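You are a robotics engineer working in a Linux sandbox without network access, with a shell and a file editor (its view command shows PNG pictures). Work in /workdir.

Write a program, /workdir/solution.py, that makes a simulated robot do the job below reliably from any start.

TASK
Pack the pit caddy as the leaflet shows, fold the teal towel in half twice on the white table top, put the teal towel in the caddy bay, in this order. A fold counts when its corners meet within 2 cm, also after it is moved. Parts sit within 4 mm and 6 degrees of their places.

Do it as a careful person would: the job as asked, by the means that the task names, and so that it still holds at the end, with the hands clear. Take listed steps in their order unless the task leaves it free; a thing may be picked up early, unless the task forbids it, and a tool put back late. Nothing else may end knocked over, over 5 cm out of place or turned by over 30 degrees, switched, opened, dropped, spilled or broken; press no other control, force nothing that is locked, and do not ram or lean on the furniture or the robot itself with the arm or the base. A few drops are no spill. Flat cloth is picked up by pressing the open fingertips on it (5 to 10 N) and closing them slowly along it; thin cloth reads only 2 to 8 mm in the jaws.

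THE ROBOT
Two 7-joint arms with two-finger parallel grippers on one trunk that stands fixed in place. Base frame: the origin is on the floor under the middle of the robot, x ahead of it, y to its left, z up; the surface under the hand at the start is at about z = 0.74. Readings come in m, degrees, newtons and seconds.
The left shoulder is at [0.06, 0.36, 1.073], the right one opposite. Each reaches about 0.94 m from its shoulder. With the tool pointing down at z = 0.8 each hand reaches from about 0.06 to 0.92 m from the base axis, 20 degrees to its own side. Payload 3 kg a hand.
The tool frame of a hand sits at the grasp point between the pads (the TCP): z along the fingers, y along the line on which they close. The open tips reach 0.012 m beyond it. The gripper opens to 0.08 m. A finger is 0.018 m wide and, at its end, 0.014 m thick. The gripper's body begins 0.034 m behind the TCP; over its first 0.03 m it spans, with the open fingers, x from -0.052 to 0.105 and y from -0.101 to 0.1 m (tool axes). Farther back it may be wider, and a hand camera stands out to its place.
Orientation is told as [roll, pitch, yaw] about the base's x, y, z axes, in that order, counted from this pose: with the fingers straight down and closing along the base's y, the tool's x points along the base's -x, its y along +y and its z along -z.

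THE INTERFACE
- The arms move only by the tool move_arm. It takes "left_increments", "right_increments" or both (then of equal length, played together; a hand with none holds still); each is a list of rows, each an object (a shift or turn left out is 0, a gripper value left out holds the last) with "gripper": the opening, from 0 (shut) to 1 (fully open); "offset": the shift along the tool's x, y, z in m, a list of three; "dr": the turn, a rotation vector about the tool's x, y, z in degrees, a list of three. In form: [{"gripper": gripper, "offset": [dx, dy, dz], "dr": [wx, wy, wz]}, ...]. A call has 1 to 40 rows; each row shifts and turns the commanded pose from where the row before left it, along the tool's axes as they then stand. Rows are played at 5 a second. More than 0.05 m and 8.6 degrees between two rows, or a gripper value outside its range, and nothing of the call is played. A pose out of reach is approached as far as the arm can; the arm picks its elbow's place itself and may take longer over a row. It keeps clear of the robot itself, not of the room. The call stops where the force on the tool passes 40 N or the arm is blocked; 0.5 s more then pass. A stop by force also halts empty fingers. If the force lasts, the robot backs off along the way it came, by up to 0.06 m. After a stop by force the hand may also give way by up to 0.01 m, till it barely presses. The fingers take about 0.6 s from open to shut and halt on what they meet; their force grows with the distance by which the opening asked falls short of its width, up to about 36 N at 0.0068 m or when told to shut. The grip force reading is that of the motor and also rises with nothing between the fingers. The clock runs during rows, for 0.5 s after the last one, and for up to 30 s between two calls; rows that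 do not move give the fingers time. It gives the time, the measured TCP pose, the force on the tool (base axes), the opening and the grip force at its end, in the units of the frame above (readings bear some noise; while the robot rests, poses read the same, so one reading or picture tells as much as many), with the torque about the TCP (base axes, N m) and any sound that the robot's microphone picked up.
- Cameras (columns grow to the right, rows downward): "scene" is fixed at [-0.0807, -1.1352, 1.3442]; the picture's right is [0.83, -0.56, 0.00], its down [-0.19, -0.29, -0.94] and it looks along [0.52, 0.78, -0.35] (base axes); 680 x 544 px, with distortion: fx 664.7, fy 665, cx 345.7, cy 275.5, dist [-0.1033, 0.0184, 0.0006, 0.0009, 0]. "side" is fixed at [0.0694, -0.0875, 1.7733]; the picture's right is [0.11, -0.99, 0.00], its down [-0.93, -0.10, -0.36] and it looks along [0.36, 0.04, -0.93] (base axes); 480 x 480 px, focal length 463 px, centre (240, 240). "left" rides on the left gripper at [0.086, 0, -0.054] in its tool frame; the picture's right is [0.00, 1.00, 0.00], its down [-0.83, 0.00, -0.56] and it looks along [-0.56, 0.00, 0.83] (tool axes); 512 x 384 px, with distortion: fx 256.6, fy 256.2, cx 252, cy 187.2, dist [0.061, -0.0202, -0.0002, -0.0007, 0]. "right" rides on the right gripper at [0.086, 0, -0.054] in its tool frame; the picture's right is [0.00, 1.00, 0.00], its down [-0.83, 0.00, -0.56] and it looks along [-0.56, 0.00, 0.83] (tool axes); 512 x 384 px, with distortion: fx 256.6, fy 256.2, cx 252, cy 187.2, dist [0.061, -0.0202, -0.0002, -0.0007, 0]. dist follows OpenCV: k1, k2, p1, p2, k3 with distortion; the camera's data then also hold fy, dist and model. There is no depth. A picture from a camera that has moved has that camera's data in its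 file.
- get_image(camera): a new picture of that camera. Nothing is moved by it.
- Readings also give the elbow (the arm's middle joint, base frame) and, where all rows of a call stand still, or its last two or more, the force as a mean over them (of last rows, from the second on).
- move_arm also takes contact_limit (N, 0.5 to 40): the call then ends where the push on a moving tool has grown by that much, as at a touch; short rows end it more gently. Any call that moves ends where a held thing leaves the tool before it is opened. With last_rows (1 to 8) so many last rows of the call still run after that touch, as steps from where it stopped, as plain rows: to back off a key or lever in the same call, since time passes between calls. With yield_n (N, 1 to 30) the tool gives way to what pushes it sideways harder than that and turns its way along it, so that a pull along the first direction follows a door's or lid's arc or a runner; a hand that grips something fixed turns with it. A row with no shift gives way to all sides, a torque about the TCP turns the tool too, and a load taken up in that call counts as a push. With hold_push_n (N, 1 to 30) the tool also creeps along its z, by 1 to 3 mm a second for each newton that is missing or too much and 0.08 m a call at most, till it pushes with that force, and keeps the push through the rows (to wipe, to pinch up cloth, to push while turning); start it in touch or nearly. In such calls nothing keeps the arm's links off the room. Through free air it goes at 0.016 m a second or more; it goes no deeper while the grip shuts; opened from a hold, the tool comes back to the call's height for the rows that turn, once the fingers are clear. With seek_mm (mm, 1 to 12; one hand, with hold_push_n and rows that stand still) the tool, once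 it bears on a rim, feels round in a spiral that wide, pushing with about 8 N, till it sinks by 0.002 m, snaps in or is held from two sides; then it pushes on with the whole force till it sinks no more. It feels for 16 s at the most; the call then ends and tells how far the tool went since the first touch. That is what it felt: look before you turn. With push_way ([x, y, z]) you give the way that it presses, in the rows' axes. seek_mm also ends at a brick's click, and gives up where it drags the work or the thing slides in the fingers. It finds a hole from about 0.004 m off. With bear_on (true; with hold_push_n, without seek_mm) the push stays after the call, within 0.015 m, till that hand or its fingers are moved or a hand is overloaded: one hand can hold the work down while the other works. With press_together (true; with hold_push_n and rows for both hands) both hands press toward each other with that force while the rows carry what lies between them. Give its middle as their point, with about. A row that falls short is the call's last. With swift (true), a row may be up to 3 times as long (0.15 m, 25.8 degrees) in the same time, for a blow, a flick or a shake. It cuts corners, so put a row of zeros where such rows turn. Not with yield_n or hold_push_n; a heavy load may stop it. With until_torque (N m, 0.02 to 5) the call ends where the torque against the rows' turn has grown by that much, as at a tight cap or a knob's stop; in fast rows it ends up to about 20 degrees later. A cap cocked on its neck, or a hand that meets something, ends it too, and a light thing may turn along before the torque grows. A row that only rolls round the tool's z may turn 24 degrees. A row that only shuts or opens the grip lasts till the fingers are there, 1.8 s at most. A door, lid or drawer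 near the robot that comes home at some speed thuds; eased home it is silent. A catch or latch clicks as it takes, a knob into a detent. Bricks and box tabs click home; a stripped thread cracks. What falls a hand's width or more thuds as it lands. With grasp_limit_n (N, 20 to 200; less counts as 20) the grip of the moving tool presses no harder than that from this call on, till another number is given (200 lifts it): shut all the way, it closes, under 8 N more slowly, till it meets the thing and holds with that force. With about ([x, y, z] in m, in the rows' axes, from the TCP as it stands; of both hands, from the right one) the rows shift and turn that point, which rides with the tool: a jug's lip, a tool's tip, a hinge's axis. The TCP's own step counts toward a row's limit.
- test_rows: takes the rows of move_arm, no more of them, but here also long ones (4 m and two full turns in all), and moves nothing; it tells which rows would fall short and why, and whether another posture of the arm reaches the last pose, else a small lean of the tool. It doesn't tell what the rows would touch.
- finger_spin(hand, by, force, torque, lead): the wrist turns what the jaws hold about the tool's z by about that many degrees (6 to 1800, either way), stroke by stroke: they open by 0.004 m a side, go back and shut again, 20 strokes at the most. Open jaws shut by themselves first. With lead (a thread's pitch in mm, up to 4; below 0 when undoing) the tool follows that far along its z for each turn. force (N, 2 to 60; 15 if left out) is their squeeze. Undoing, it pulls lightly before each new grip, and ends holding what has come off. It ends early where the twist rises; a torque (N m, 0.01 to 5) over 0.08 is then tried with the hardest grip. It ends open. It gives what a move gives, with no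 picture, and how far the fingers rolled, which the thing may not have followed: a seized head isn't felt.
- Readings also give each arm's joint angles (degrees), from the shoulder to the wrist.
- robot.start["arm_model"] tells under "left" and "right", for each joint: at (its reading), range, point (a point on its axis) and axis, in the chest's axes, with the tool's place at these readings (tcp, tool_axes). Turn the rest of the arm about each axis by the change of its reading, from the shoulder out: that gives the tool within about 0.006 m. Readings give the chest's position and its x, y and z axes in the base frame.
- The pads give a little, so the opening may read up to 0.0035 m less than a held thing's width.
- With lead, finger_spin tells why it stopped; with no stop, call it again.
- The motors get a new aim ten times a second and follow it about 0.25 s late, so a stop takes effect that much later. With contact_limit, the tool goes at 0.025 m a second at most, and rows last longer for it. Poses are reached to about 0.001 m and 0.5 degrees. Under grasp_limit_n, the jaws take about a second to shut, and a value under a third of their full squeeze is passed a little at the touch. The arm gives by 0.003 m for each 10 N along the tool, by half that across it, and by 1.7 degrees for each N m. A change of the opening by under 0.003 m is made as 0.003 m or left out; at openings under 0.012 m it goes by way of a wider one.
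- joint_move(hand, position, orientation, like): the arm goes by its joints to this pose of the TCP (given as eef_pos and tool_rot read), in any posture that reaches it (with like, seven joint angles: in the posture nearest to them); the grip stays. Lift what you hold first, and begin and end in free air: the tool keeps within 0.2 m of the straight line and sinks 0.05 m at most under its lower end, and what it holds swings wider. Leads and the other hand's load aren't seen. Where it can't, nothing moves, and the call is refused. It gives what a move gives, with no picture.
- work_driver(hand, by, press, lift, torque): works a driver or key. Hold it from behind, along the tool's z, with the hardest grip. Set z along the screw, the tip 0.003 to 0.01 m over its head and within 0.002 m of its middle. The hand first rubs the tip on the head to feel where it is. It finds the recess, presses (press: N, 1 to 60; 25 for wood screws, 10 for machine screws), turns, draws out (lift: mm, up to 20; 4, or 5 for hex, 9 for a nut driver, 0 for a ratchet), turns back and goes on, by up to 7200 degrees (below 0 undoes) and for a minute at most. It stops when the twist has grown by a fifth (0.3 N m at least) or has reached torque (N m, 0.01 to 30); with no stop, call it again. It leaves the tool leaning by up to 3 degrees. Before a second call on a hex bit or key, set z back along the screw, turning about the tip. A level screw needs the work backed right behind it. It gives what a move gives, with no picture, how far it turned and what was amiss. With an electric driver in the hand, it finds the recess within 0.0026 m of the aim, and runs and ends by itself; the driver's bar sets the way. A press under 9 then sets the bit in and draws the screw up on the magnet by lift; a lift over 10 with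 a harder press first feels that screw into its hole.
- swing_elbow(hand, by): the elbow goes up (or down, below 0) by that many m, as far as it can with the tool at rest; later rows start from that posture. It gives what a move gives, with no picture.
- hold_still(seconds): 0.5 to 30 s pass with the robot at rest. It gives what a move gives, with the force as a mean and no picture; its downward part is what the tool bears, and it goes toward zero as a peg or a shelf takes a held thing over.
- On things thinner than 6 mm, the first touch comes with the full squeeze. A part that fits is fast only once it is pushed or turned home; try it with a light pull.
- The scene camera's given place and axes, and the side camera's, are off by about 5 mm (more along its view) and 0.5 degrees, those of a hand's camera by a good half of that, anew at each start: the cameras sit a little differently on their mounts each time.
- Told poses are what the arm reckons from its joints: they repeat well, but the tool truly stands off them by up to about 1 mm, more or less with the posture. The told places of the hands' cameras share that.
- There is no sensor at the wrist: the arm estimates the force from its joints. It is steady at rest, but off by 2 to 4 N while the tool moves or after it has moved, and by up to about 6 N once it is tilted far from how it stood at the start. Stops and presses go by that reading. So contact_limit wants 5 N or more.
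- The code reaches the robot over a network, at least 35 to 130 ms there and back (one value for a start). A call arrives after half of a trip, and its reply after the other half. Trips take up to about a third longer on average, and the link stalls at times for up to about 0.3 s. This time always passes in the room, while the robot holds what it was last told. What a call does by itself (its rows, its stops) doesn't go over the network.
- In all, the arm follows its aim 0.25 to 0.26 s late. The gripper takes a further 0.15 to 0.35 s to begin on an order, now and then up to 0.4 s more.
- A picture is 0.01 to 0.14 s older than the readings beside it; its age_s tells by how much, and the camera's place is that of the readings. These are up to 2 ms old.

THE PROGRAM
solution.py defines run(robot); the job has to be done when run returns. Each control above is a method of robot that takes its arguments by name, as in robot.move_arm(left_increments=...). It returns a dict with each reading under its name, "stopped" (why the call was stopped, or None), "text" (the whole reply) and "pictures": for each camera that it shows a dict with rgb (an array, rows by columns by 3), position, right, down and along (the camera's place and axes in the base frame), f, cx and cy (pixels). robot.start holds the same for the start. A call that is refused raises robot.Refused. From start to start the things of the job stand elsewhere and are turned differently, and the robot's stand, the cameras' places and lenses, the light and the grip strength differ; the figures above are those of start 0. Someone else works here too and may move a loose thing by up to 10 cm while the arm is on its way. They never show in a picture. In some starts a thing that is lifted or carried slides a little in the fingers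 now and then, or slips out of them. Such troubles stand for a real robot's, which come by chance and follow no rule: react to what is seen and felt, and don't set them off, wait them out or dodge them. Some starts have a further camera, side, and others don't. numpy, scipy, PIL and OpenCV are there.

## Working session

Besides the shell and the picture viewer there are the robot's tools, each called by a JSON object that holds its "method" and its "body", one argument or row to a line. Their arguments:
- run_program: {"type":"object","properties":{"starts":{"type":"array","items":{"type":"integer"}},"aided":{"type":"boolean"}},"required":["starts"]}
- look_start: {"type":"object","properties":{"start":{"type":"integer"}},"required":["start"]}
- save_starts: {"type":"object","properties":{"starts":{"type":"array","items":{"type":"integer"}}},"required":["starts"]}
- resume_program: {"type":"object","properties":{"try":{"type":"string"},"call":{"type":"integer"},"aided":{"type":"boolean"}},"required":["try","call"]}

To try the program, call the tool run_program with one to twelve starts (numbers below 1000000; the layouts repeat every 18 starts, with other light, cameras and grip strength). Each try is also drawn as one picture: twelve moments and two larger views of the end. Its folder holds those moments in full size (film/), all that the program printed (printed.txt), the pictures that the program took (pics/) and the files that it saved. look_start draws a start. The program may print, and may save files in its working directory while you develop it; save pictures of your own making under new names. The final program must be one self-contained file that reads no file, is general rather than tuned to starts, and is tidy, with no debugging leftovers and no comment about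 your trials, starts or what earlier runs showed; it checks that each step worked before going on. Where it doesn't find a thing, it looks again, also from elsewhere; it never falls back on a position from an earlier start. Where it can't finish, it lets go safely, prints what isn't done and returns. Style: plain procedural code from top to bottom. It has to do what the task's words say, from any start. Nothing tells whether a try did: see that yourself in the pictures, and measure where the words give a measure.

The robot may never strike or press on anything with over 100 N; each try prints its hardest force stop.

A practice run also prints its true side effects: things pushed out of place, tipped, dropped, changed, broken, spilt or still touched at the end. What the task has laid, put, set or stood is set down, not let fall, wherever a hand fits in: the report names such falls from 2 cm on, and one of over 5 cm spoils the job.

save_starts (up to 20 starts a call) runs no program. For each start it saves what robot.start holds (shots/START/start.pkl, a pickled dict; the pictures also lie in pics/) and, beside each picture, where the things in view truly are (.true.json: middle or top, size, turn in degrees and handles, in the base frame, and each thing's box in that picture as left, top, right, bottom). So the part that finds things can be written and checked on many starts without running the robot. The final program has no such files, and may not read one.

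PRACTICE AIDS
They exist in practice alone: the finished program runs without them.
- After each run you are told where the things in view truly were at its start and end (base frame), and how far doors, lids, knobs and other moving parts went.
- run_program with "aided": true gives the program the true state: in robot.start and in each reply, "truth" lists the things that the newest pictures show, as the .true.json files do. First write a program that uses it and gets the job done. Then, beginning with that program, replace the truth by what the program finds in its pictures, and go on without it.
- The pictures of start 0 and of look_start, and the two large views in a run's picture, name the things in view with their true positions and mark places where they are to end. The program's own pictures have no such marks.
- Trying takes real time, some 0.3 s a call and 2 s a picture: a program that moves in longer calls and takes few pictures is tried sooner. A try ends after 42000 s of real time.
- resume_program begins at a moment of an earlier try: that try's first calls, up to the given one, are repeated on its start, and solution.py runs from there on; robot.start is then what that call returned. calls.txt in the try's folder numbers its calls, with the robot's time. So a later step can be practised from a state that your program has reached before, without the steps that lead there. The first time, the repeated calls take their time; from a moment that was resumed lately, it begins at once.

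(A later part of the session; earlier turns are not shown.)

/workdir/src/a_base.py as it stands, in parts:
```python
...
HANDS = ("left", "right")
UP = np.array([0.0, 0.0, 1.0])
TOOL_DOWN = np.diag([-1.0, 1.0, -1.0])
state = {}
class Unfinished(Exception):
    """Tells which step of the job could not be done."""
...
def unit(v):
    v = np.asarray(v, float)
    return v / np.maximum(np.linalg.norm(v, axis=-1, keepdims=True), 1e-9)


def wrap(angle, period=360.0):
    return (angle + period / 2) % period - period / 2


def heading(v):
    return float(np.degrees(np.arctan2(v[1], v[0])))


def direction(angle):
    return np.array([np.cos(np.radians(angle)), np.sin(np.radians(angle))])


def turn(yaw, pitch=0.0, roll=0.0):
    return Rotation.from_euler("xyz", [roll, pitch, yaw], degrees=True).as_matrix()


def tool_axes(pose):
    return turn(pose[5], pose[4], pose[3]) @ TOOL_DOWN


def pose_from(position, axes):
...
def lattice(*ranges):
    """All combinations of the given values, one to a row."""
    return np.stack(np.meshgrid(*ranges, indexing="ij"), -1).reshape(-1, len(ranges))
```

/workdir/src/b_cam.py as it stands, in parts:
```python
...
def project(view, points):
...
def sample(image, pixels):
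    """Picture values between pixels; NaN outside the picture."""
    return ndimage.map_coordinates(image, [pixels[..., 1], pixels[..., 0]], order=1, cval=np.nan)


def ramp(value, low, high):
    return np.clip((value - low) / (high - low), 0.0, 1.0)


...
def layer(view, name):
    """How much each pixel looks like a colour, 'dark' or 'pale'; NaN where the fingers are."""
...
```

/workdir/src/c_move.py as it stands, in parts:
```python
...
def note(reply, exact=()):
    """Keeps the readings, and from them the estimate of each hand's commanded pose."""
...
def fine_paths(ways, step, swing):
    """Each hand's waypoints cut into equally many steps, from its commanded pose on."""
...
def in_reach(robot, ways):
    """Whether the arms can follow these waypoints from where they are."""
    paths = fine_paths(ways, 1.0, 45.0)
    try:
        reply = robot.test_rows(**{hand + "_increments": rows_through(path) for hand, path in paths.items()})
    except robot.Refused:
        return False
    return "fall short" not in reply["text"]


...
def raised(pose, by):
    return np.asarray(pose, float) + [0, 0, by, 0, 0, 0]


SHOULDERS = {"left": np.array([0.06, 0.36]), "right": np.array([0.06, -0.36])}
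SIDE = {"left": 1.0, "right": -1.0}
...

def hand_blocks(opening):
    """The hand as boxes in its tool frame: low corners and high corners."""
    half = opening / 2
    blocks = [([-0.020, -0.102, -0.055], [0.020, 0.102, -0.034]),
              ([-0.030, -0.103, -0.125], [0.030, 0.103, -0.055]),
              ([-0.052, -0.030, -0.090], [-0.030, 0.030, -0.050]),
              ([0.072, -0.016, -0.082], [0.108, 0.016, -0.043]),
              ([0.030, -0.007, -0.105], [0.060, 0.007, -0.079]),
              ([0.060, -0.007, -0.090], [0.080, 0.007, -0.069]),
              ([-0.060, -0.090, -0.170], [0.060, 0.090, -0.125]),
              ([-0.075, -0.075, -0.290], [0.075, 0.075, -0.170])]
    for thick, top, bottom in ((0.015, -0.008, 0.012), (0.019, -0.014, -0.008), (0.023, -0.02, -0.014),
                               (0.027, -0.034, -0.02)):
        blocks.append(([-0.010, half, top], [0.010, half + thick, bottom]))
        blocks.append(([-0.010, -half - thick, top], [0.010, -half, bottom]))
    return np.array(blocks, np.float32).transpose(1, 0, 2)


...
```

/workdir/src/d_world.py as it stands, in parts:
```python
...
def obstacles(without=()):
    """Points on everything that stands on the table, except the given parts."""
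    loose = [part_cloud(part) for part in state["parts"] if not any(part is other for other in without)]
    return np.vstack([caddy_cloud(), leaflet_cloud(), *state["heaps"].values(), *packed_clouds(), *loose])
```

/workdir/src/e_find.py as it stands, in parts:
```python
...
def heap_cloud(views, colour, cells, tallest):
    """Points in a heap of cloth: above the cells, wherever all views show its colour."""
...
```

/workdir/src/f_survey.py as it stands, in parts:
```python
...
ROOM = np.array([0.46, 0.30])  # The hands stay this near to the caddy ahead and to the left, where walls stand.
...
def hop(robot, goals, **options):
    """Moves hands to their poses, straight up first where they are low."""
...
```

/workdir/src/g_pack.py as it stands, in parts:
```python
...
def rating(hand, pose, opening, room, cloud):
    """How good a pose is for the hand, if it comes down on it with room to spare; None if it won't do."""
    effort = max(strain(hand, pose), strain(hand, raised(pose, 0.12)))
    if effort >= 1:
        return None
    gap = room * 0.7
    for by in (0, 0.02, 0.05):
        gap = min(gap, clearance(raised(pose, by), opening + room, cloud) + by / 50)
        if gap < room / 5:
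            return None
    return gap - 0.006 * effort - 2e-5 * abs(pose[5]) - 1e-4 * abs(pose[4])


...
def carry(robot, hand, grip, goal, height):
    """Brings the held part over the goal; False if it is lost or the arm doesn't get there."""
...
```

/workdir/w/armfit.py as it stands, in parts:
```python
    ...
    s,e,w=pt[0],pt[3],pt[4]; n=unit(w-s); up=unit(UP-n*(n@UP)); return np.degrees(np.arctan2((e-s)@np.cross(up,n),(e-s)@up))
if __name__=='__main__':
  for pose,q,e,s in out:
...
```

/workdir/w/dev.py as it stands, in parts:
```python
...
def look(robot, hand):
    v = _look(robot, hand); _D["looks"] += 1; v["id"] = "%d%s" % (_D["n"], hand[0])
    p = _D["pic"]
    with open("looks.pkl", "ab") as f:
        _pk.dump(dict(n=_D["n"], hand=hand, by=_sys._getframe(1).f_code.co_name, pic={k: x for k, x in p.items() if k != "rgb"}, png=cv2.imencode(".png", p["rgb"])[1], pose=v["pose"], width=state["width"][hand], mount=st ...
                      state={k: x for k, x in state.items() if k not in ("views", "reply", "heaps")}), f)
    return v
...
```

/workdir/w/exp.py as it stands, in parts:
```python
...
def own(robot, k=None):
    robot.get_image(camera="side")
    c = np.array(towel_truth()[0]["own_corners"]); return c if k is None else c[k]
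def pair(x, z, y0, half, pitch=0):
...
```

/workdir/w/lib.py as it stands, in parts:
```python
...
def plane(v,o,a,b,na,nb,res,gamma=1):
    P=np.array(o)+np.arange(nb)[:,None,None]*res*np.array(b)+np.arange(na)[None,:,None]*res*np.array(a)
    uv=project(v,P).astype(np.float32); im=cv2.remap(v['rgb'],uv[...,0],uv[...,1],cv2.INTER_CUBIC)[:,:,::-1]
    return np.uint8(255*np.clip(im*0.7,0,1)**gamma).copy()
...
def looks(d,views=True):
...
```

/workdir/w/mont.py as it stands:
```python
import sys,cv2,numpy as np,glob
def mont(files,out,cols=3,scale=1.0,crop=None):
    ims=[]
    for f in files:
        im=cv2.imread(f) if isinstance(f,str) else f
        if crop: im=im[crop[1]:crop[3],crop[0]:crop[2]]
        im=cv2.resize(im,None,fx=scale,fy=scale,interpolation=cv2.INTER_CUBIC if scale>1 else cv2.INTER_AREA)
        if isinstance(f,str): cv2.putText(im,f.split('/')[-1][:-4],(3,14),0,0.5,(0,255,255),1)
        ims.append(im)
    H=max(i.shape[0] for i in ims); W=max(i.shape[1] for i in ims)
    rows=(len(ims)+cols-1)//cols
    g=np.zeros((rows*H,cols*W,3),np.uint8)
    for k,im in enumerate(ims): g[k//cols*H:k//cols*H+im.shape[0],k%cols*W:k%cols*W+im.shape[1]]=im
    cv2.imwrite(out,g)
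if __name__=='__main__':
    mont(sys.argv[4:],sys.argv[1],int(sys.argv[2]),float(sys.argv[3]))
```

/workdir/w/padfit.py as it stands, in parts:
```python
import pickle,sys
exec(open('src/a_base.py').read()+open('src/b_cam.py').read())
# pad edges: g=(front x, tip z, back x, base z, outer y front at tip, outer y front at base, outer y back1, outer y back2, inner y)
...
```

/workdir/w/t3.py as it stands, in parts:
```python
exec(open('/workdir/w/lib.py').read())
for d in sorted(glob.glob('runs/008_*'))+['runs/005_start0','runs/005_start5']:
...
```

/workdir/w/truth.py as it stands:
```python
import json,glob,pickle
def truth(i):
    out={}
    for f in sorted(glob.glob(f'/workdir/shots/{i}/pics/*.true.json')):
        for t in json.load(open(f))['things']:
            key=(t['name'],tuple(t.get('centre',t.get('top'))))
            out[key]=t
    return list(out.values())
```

View /workdir/w/a.png

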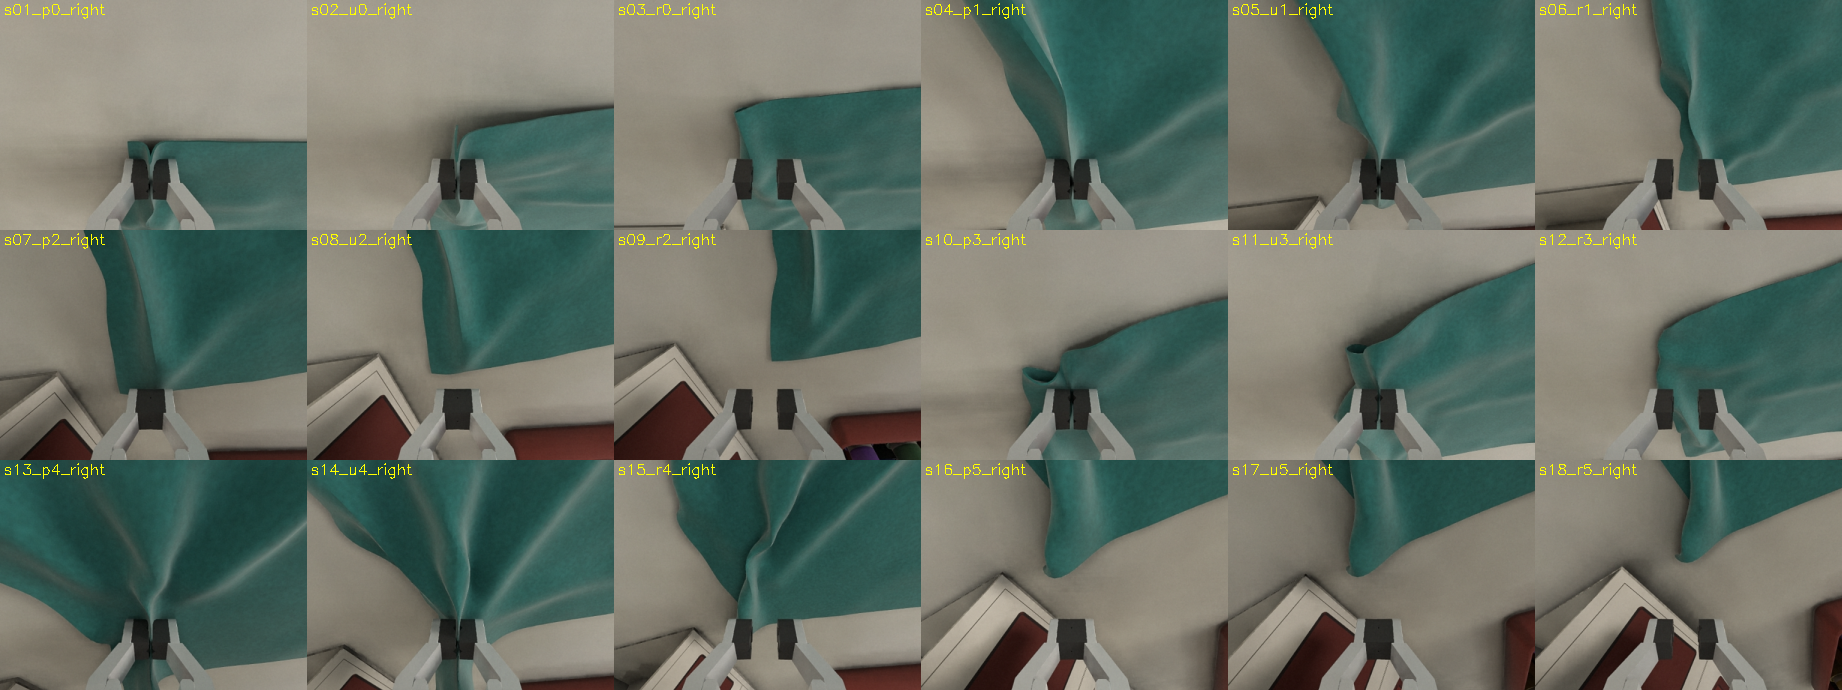

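```bash
cd /workdir
python3 - <<'E'
import re
s=open('src/a_base.py').read()
s=s.replace('''def heading(v):
    return float(np.degrees(np.arctan2(v[1], v[0])))


def direction(angle):
    return np.array([np.cos(np.radians(angle)), np.sin(np.radians(angle))])
''','''def heading(v):
    v = np.asarray(v, float)
    return np.degrees(np.arctan2(v[..., 1], v[..., 0]))


def direction(angle):
    return np.stack([np.cos(np.radians(angle)), np.sin(np.radians(angle))], -1)


def length(v):
    return np.linalg.norm(v, axis=-1)


def dot(a, b):
    return np.sum(a * b, axis=-1)
''')
s=s.replace('''    return turn(pose[5], pose[4], pose[3]) @ TOOL_DOWN
''','''    angles = np.asarray(pose, float)[..., 3:]
    turns = Rotation.from_euler("xyz", angles.reshape(-1, 3), degrees=True).as_matrix()
    return turns.reshape(angles.shape[:-1] + (3, 3)) @ TOOL_DOWN
''')
open('src/a_base.py','w').write(s)
s=open('src/c_move.py').read()
a=s.index('SHOULDERS = '); b=s.index('def hand_blocks')
s=s[:a]+'''SHOULDERS = {"left": np.array([0.06, 0.36, 1.073]), "right": np.array([0.06, -0.36, 1.073])}
SIDE = {"left": 1.0, "right": -1.0}


def wrist_yaw(hand, place, yaw):
    """The yaw as the wrist can reach it at this place, and how many degrees it has to spare."""
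    middle = heading(np.asarray(place)[..., :2] - SHOULDERS[hand][:2]) - 45.0 * SIDE[hand]
    off = wrap(yaw - middle)
    return middle + off, 164.0 - np.abs(off)


def strain(hand, poses):
    """How awkward poses are for the arm, from 0 (easy) to 1 and more (not to be used)."""
    fingers = tool_axes(poses)[..., 2]
    wrist = poses[..., :3] - 0.207 * fingers - SHOULDERS[hand]
    stretch = length(wrist)
    bend = 10 + 100 * stretch - np.degrees(np.arcsin(dot(fingers[..., :2], unit(wrist[..., :2]))))
    return np.max([0 * stretch, (stretch - 0.68) / 0.11, (0.42 - stretch) / 0.12, (40 - bend) / 20,
                   (60 - wrist_yaw(hand, poses, poses[..., 5])[1]) / 45], axis=0)


ARM_RADII = np.array([0.08, 0.08, 0.08, 0.08, 0.075, 0.06, 0.05, 0.035, 0.035, 0.025])


def arm_points(hand, poses):
    """Points along an arm whose elbow is up, from the elbow to the hand's camera."""
    across, along, fingers = np.moveaxis(tool_axes(poses), -1, 0)
    flange = poses[..., :3] - 0.207 * fingers - SHOULDERS[hand]
    wrist = flange - 0.088 * unit(flange - dot(flange, fingers)[..., None] * fingers)
    reach, line = length(wrist)[..., None], unit(wrist)
    out = (0.327 ** 2 - 0.393 ** 2 + reach ** 2) / (2 * reach)
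    elbow = out * line + np.sqrt(np.maximum(0.327 ** 2 - out ** 2, 0)) * unit(UP - line[..., 2:] * line)
    palm = flange + 0.13 * fingers
    points = [*np.linspace(elbow, wrist, 5), flange, flange + 0.07 * fingers,
              palm + 0.07 * along, palm - 0.07 * along, palm + 0.09 * across]
    return np.stack(points, -2) + SHOULDERS[hand]


def effort(ways):
    """The worst strain along the hands' ways, to which the arms' nearness to each other counts."""
    worst = [strain(hand, poses) for hand, poses in ways.items()]
    if len(ways) == 2:
        left, right = (arm_points(hand, ways[hand]) for hand in HANDS)
        gaps = length(left[..., None, :] - right[..., None, :, :]) - ARM_RADII - ARM_RADII[:, None]
        worst.append((0.09 - gaps.min(axis=(-2, -1))) / 0.08)
    return np.max(worst, axis=(0, -1))


'''+s[b:]
s=s.replace('''    paths = fine_paths(ways, 1.0, 45.0)
    try:''','''    paths = fine_paths(ways, 1.0, 45.0)
    try:''')
open('src/c_move.py','w').write(s)
s=open('src/g_pack.py').read()
s=s.replace('''    effort = max(strain(hand, pose), strain(hand, raised(pose, 0.12)))
    if effort >= 1:''','''    load = effort({hand: np.array([pose, raised(pose, 0.12)])})
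    if load >= 1:''').replace("0.006 * effort -","0.006 * load -")
open('src/g_pack.py','w').write(s)
E
cat > src/h_towel_see.py <<'E'


# ---------------------------------------------------------------- seeing the towel

TOWEL_LONG, TOWEL_SHORT = 0.385, 0.272
OUTLINE_GAP = 0.002


def plan_view(views, name, low, high, gap, height=0.002):
    """A layer as seen from above on a level: one map for each view, NaN where it doesn't show."""
    xs, ys = np.arange(low[0], high[0], gap), np.arange(low[1], high[1], gap)
    cells = lattice(xs, ys, [state["table"] + height])
    return np.array([sample(layer(view, name), project(view, cells)).reshape(len(xs), len(ys)) for view in views])


def towel_outline(views, low, high, gap=0.001, height=0.002):
    """The outline of the teal patch that the views agree on, counterclockwise; or None."""
    teal = np.nan_to_num(np.fmin.reduce(plan_view(views, "teal", low, high, gap, height)))
    patches, _ = cv2.findContours(np.uint8(cv2.GaussianBlur(teal, (0, 0), 0.8) > 0.45), cv2.RETR_EXTERNAL,
                                  cv2.CHAIN_APPROX_NONE)
    patch = max(patches, key=cv2.contourArea, default=None)
    if patch is None or cv2.contourArea(patch) * gap ** 2 < 0.001:
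        return None
    line = ndimage.gaussian_filter1d(patch[:, 0, ::-1] * gap + np.asarray(low)[:2], 1.5, axis=0, mode="wrap")
    line = line[::int(np.sign(area_of(line)))]
    along = np.r_[0, np.cumsum(length(np.diff(line, axis=0)))]
    return np.c_[tuple(np.interp(np.arange(0, along[-1], OUTLINE_GAP), along, line[:, k]) for k in (0, 1))]


def area_of(outline):
    return np.sum(outline[:, 0] * np.roll(outline[:, 1], -1) - outline[:, 1] * np.roll(outline[:, 0], -1)) / 2


def left_of(way):
    return np.asarray(way)[..., ::-1] * [-1, 1]


def straight_run(points):
    """The line along which these points set out: a point on it, its way, and how far they keep to it."""
    for count in range(8, min(len(points), 30), 2):
        middle = points[2:count].mean(axis=0)
        way = unit((points[2:count] - middle).T @ np.arange(count - 2))
        if count > 8 and np.abs((points[2:count] - middle) @ left_of(way)).max() > 0.0015:
            break
        run = middle, way, count * OUTLINE_GAP
    return run


def corners_of(outline):
    """The outline's pointed places, each with a score for how much it looks like a corner of the towel."""
    ahead, behind = np.roll(outline, -8, axis=0) - outline, outline - np.roll(outline, 8, axis=0)
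    bend = wrap(heading(ahead) - heading(behind))
    corners = []
    for index in np.flatnonzero((bend > 45) & (bend == ndimage.maximum_filter1d(bend, 17, mode="wrap"))):
        onward = np.roll(outline, -index, axis=0)
        (a, way_a, run_a), (b, way_b, run_b) = straight_run(onward), straight_run(np.roll(onward[::-1], 1, axis=0))
        angle = (heading(way_b) - heading(way_a)) % 360
        tip = outline[index]
        bluntness = 0.01
        if 20 < angle < 150:
            meeting = a + way_a * np.linalg.solve(np.c_[way_a, -way_b], b - a)[0]
            bluntness = length(outline - meeting).min()
            tip = meeting if bluntness < 0.005 else tip
        score = (np.exp(-((angle - 90) / 16) ** 2) * ramp(bluntness, 0.007, 0.003)
                 * (0.4 + 0.3 * ramp(run_a, 0.016, 0.05) + 0.3 * ramp(run_b, 0.016, 0.05)))
        corners.append({"tip": tip, "inward": direction(heading(way_a) + angle / 2), "angle": angle,
                        "score": score, "index": index})
    return corners


def edge_between(outline, first, second):
    """How straight the outline runs from one corner to the other, from 0 to 1."""
    stretch = np.roll(outline, -first["index"], axis=0)[:(second["index"] - first["index"]) % len(outline)]
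    off = (stretch - first["tip"]) @ left_of(unit(second["tip"] - first["tip"]))
    return ramp(np.abs(off).max(), 0.035, 0.012)


def rectangle_of(outline):
    """The four corners of the outline's straight sides, counterclockwise from a long side; and its worst stray."""
    corners = cv2.boxPoints(cv2.minAreaRect(np.float32(outline))).astype(float)
    corners = corners[::int(np.sign(area_of(corners)))]
    if length(corners[1] - corners[0]) < length(corners[2] - corners[1]):
        corners = np.roll(corners, 1, axis=0)
    for _ in range(3):
        normals = left_of(unit(np.roll(corners, -1, axis=0) - corners))
        off = dot(outline[:, None] - corners, normals)
        side = off.argmin(axis=1)
        lines = [cv2.fitLine(np.float32(outline[side == k] * 1000), cv2.DIST_HUBER, 0, 0.01, 0.01).ravel()
                 for k in range(4) if np.sum(side == k) > 5]
        if len(lines) < 4:
            break
        corners = np.array([a[2:] + a[:2] * np.linalg.lstsq(np.c_[a[:2], -b[:2]], b[2:] - a[2:], rcond=None)[0][0]
                            for a, b in zip(np.roll(lines, 1, axis=0), lines)], float) / 1000
    missing = length(outline[:, None] - corners).min(axis=0).max()
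    return corners, max(np.abs(off.min(axis=1)).max(), missing * 0.7)


def work_area():
    """The low and high corner of the part of the table where the towel is looked for."""
    x, y = state["walls"] - ROOM
    return np.array([x - 0.30, y - 0.95]), np.array([x + 0.48, y + 0.2])


def chart_table(views):
    """Notes the other heap of cloth, and for each spot of the table how much room it has round it."""
    low, high = work_area()
    cells = lattice(np.arange(low[0], high[0], 0.01), np.arange(low[1], high[1], 0.01), [state["table"]])
    state["heaps"] = {"shirt": heap_cloud(views, "yellow", cells[cells[:, 1] < state["caddy"][1] - 0.25], 0.14)}
    bare = np.maximum(*[np.nan_to_num(plan_view(views, name, low, high, 0.01)).max(axis=0) for name in ("white", "teal")])
    bare = ndimage.binary_closing(bare > 0.4, iterations=2)
    to_things = cKDTree(obstacles()[:, :2]).query(cells[:, :2])[0].reshape(bare.shape)
    state["room"] = np.minimum(ndimage.distance_transform_edt(bare) * 0.02, to_things)


def room_at(spots):
    return np.nan_to_num(sample(state["room"].T, (spots[..., :2] - work_area()[0]) / 0.01))


def see_towel(robot):
    """Looks over the table with both hands and returns the towel's outline."""
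    x, y = state["walls"] - ROOM
    views = []
    for ahead, aside, pitch in ((0.52, -0.38, 20), (0.48, -0.42, 5), (0.45, -0.25, 30)):
        hop(robot, {hand: np.array([ahead, y + aside + 0.15 * SIDE[hand], state["table"] + 0.36, 0, pitch, 0])
                    for hand in HANDS}, opening=0.08)
        for hand in HANDS:
            note(robot.swing_elbow(hand=hand, by=0.2))
        views += [look(robot, hand) for hand in HANDS]
        outline = towel_outline(views[-2:], *work_area())
        if outline is not None:
            chart_table(views)
            return outline
    raise Unfinished("the towel was not found")
E
cat > w/t5.py <<'E'
exec(open('/workdir/w/lib.py').read())
def show_outline(views,o,tr=None,pad=.06,res=.001,extra=()):
    lo=o.min(0)-pad; hi=o.max(0)+pad
    im=plane(views[0],[hi[0],hi[1],.742],[0,-1,0],[-1,0,0],int((hi[1]-lo[1])/res),int((hi[0]-lo[0])/res),res,.7)
    px=lambda p:(int((hi[1]-p[1])/res),int((hi[0]-p[0])/res))
    for p in o[::2]: cv2.circle(im,px(p),0,(0,255,255),-1)
    for c in corners_of(o):
        cv2.line(im,px(c['tip']),px(c['tip']+.03*c['inward']),(0,0,255),1); cv2.putText(im,'%.2f'%c['score'],px(c['tip']-.02*c['inward']+[0,.015]),0,.45,(0,0,200),1)
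    if tr:
        for p in tr[0]['own_corners']: cv2.circle(im,px(p),3,(255,0,255),1)
    for p in extra: cv2.drawMarker(im,px(p),(255,0,0),cv2.MARKER_CROSS,8)
    return im
if __name__=='__main__':
    ims=[]
    for d,ks in (('010',[0,2]),('010',[3,4]),('014',[0]),('017',[0]),('022',[-1])):
        L=looks(glob.glob('runs/%s_*'%d)[0]); S=[L[k] for k in ks]; state.update(S[0]['state'])
        vs=[s['view'] for s in S]
        o=towel_outline(vs,*work_area()); tr=[t for t in S[-1]['truth'] if 'towel' in t['name']]
        print(area_of(o),[(round(c['angle']),round(c['score'],2)) for c in corners_of(o)])
        ims.append(show_outline(vs,o,tr))
    mont(ims,'w/a.png',5,1)
E
python3 w/t5.py
```

```text
0.024086120567777175 [(89, np.float64(0.74)), (106, np.float64(0.26)), (102, np.float64(0.35)), (95, np.float64(0.51)), (102, np.float64(0.38)), (97, np.float64(0.37)), (100, np.float64(0.59)), (83, np.float64(0.19))]
0.02275391136650142 [(107, np.float64(0.24)), (103, np.float64(0.2)), (74, np.float64(0.19)), (113, np.float64(0.07)), (68, np.float64(0.06)), (105, np.float64(0.32)), (105, np.float64(0.35)), (102, np.float64(0.53)), (83, np.float64(0.55)), (99, np.float64(0.56))]
0.0483555003095333 [(90, np.float64(0.84)), (89, np.float64(0.6)), (74, np.float64(0.18)), (93, np.float64(0.97))]
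0.044015017325717956 [(100, np.float64(0.38)), (103, np.float64(0.38)), (89, np.float64(0.9)), (95, np.float64(0.75)), (92, np.float64(0.98)), (103, np.float64(0.45))]
0.044782304309011915 [(92, np.float64(0.53)), (99, np.float64(0.64)), (82, np.float64(0.4)), (79, np.float64(0.46)), (63, np.float64(0.02))]
```

View /workdir/w/a.png

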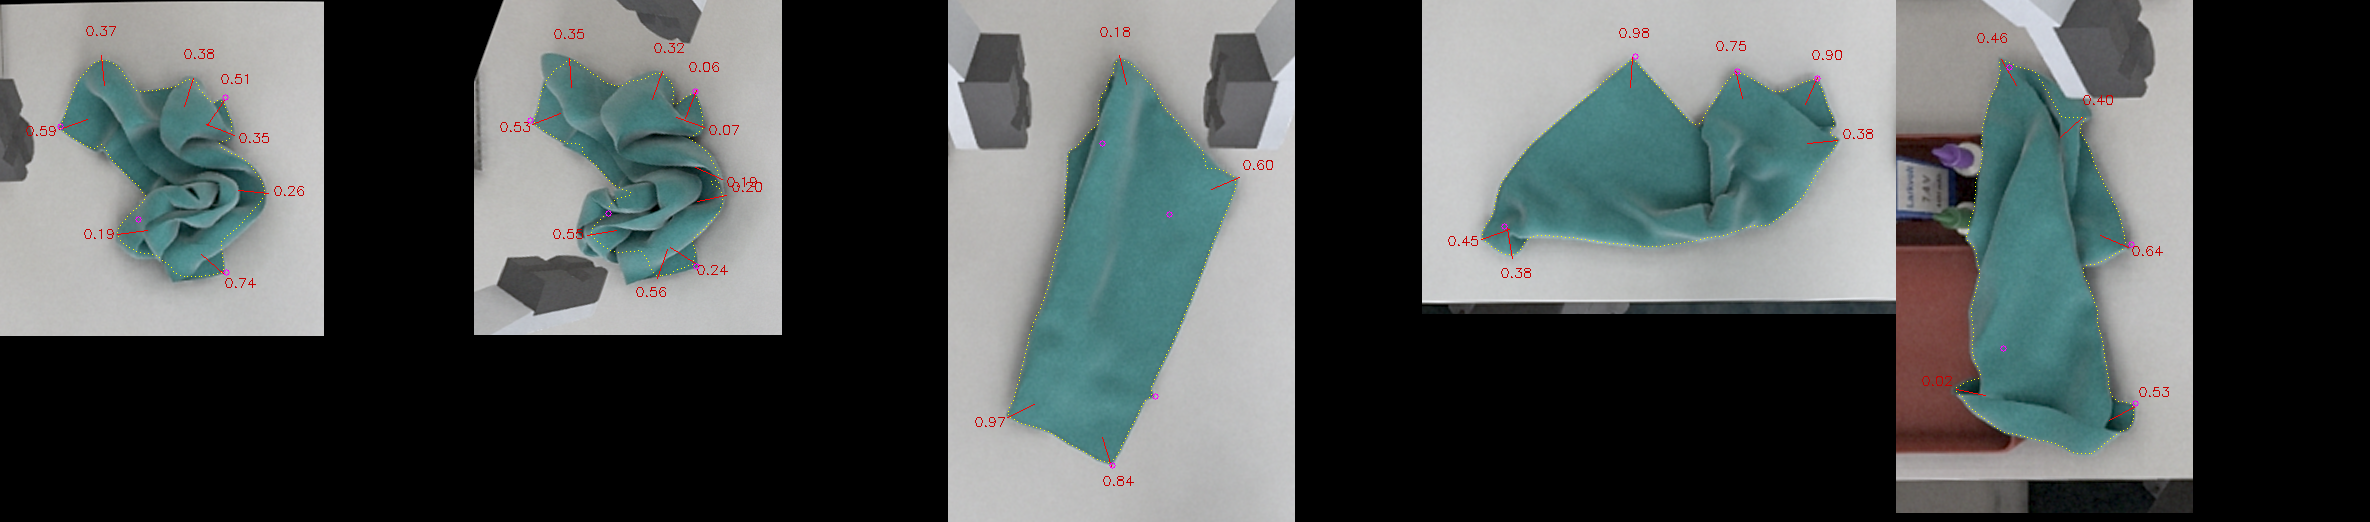

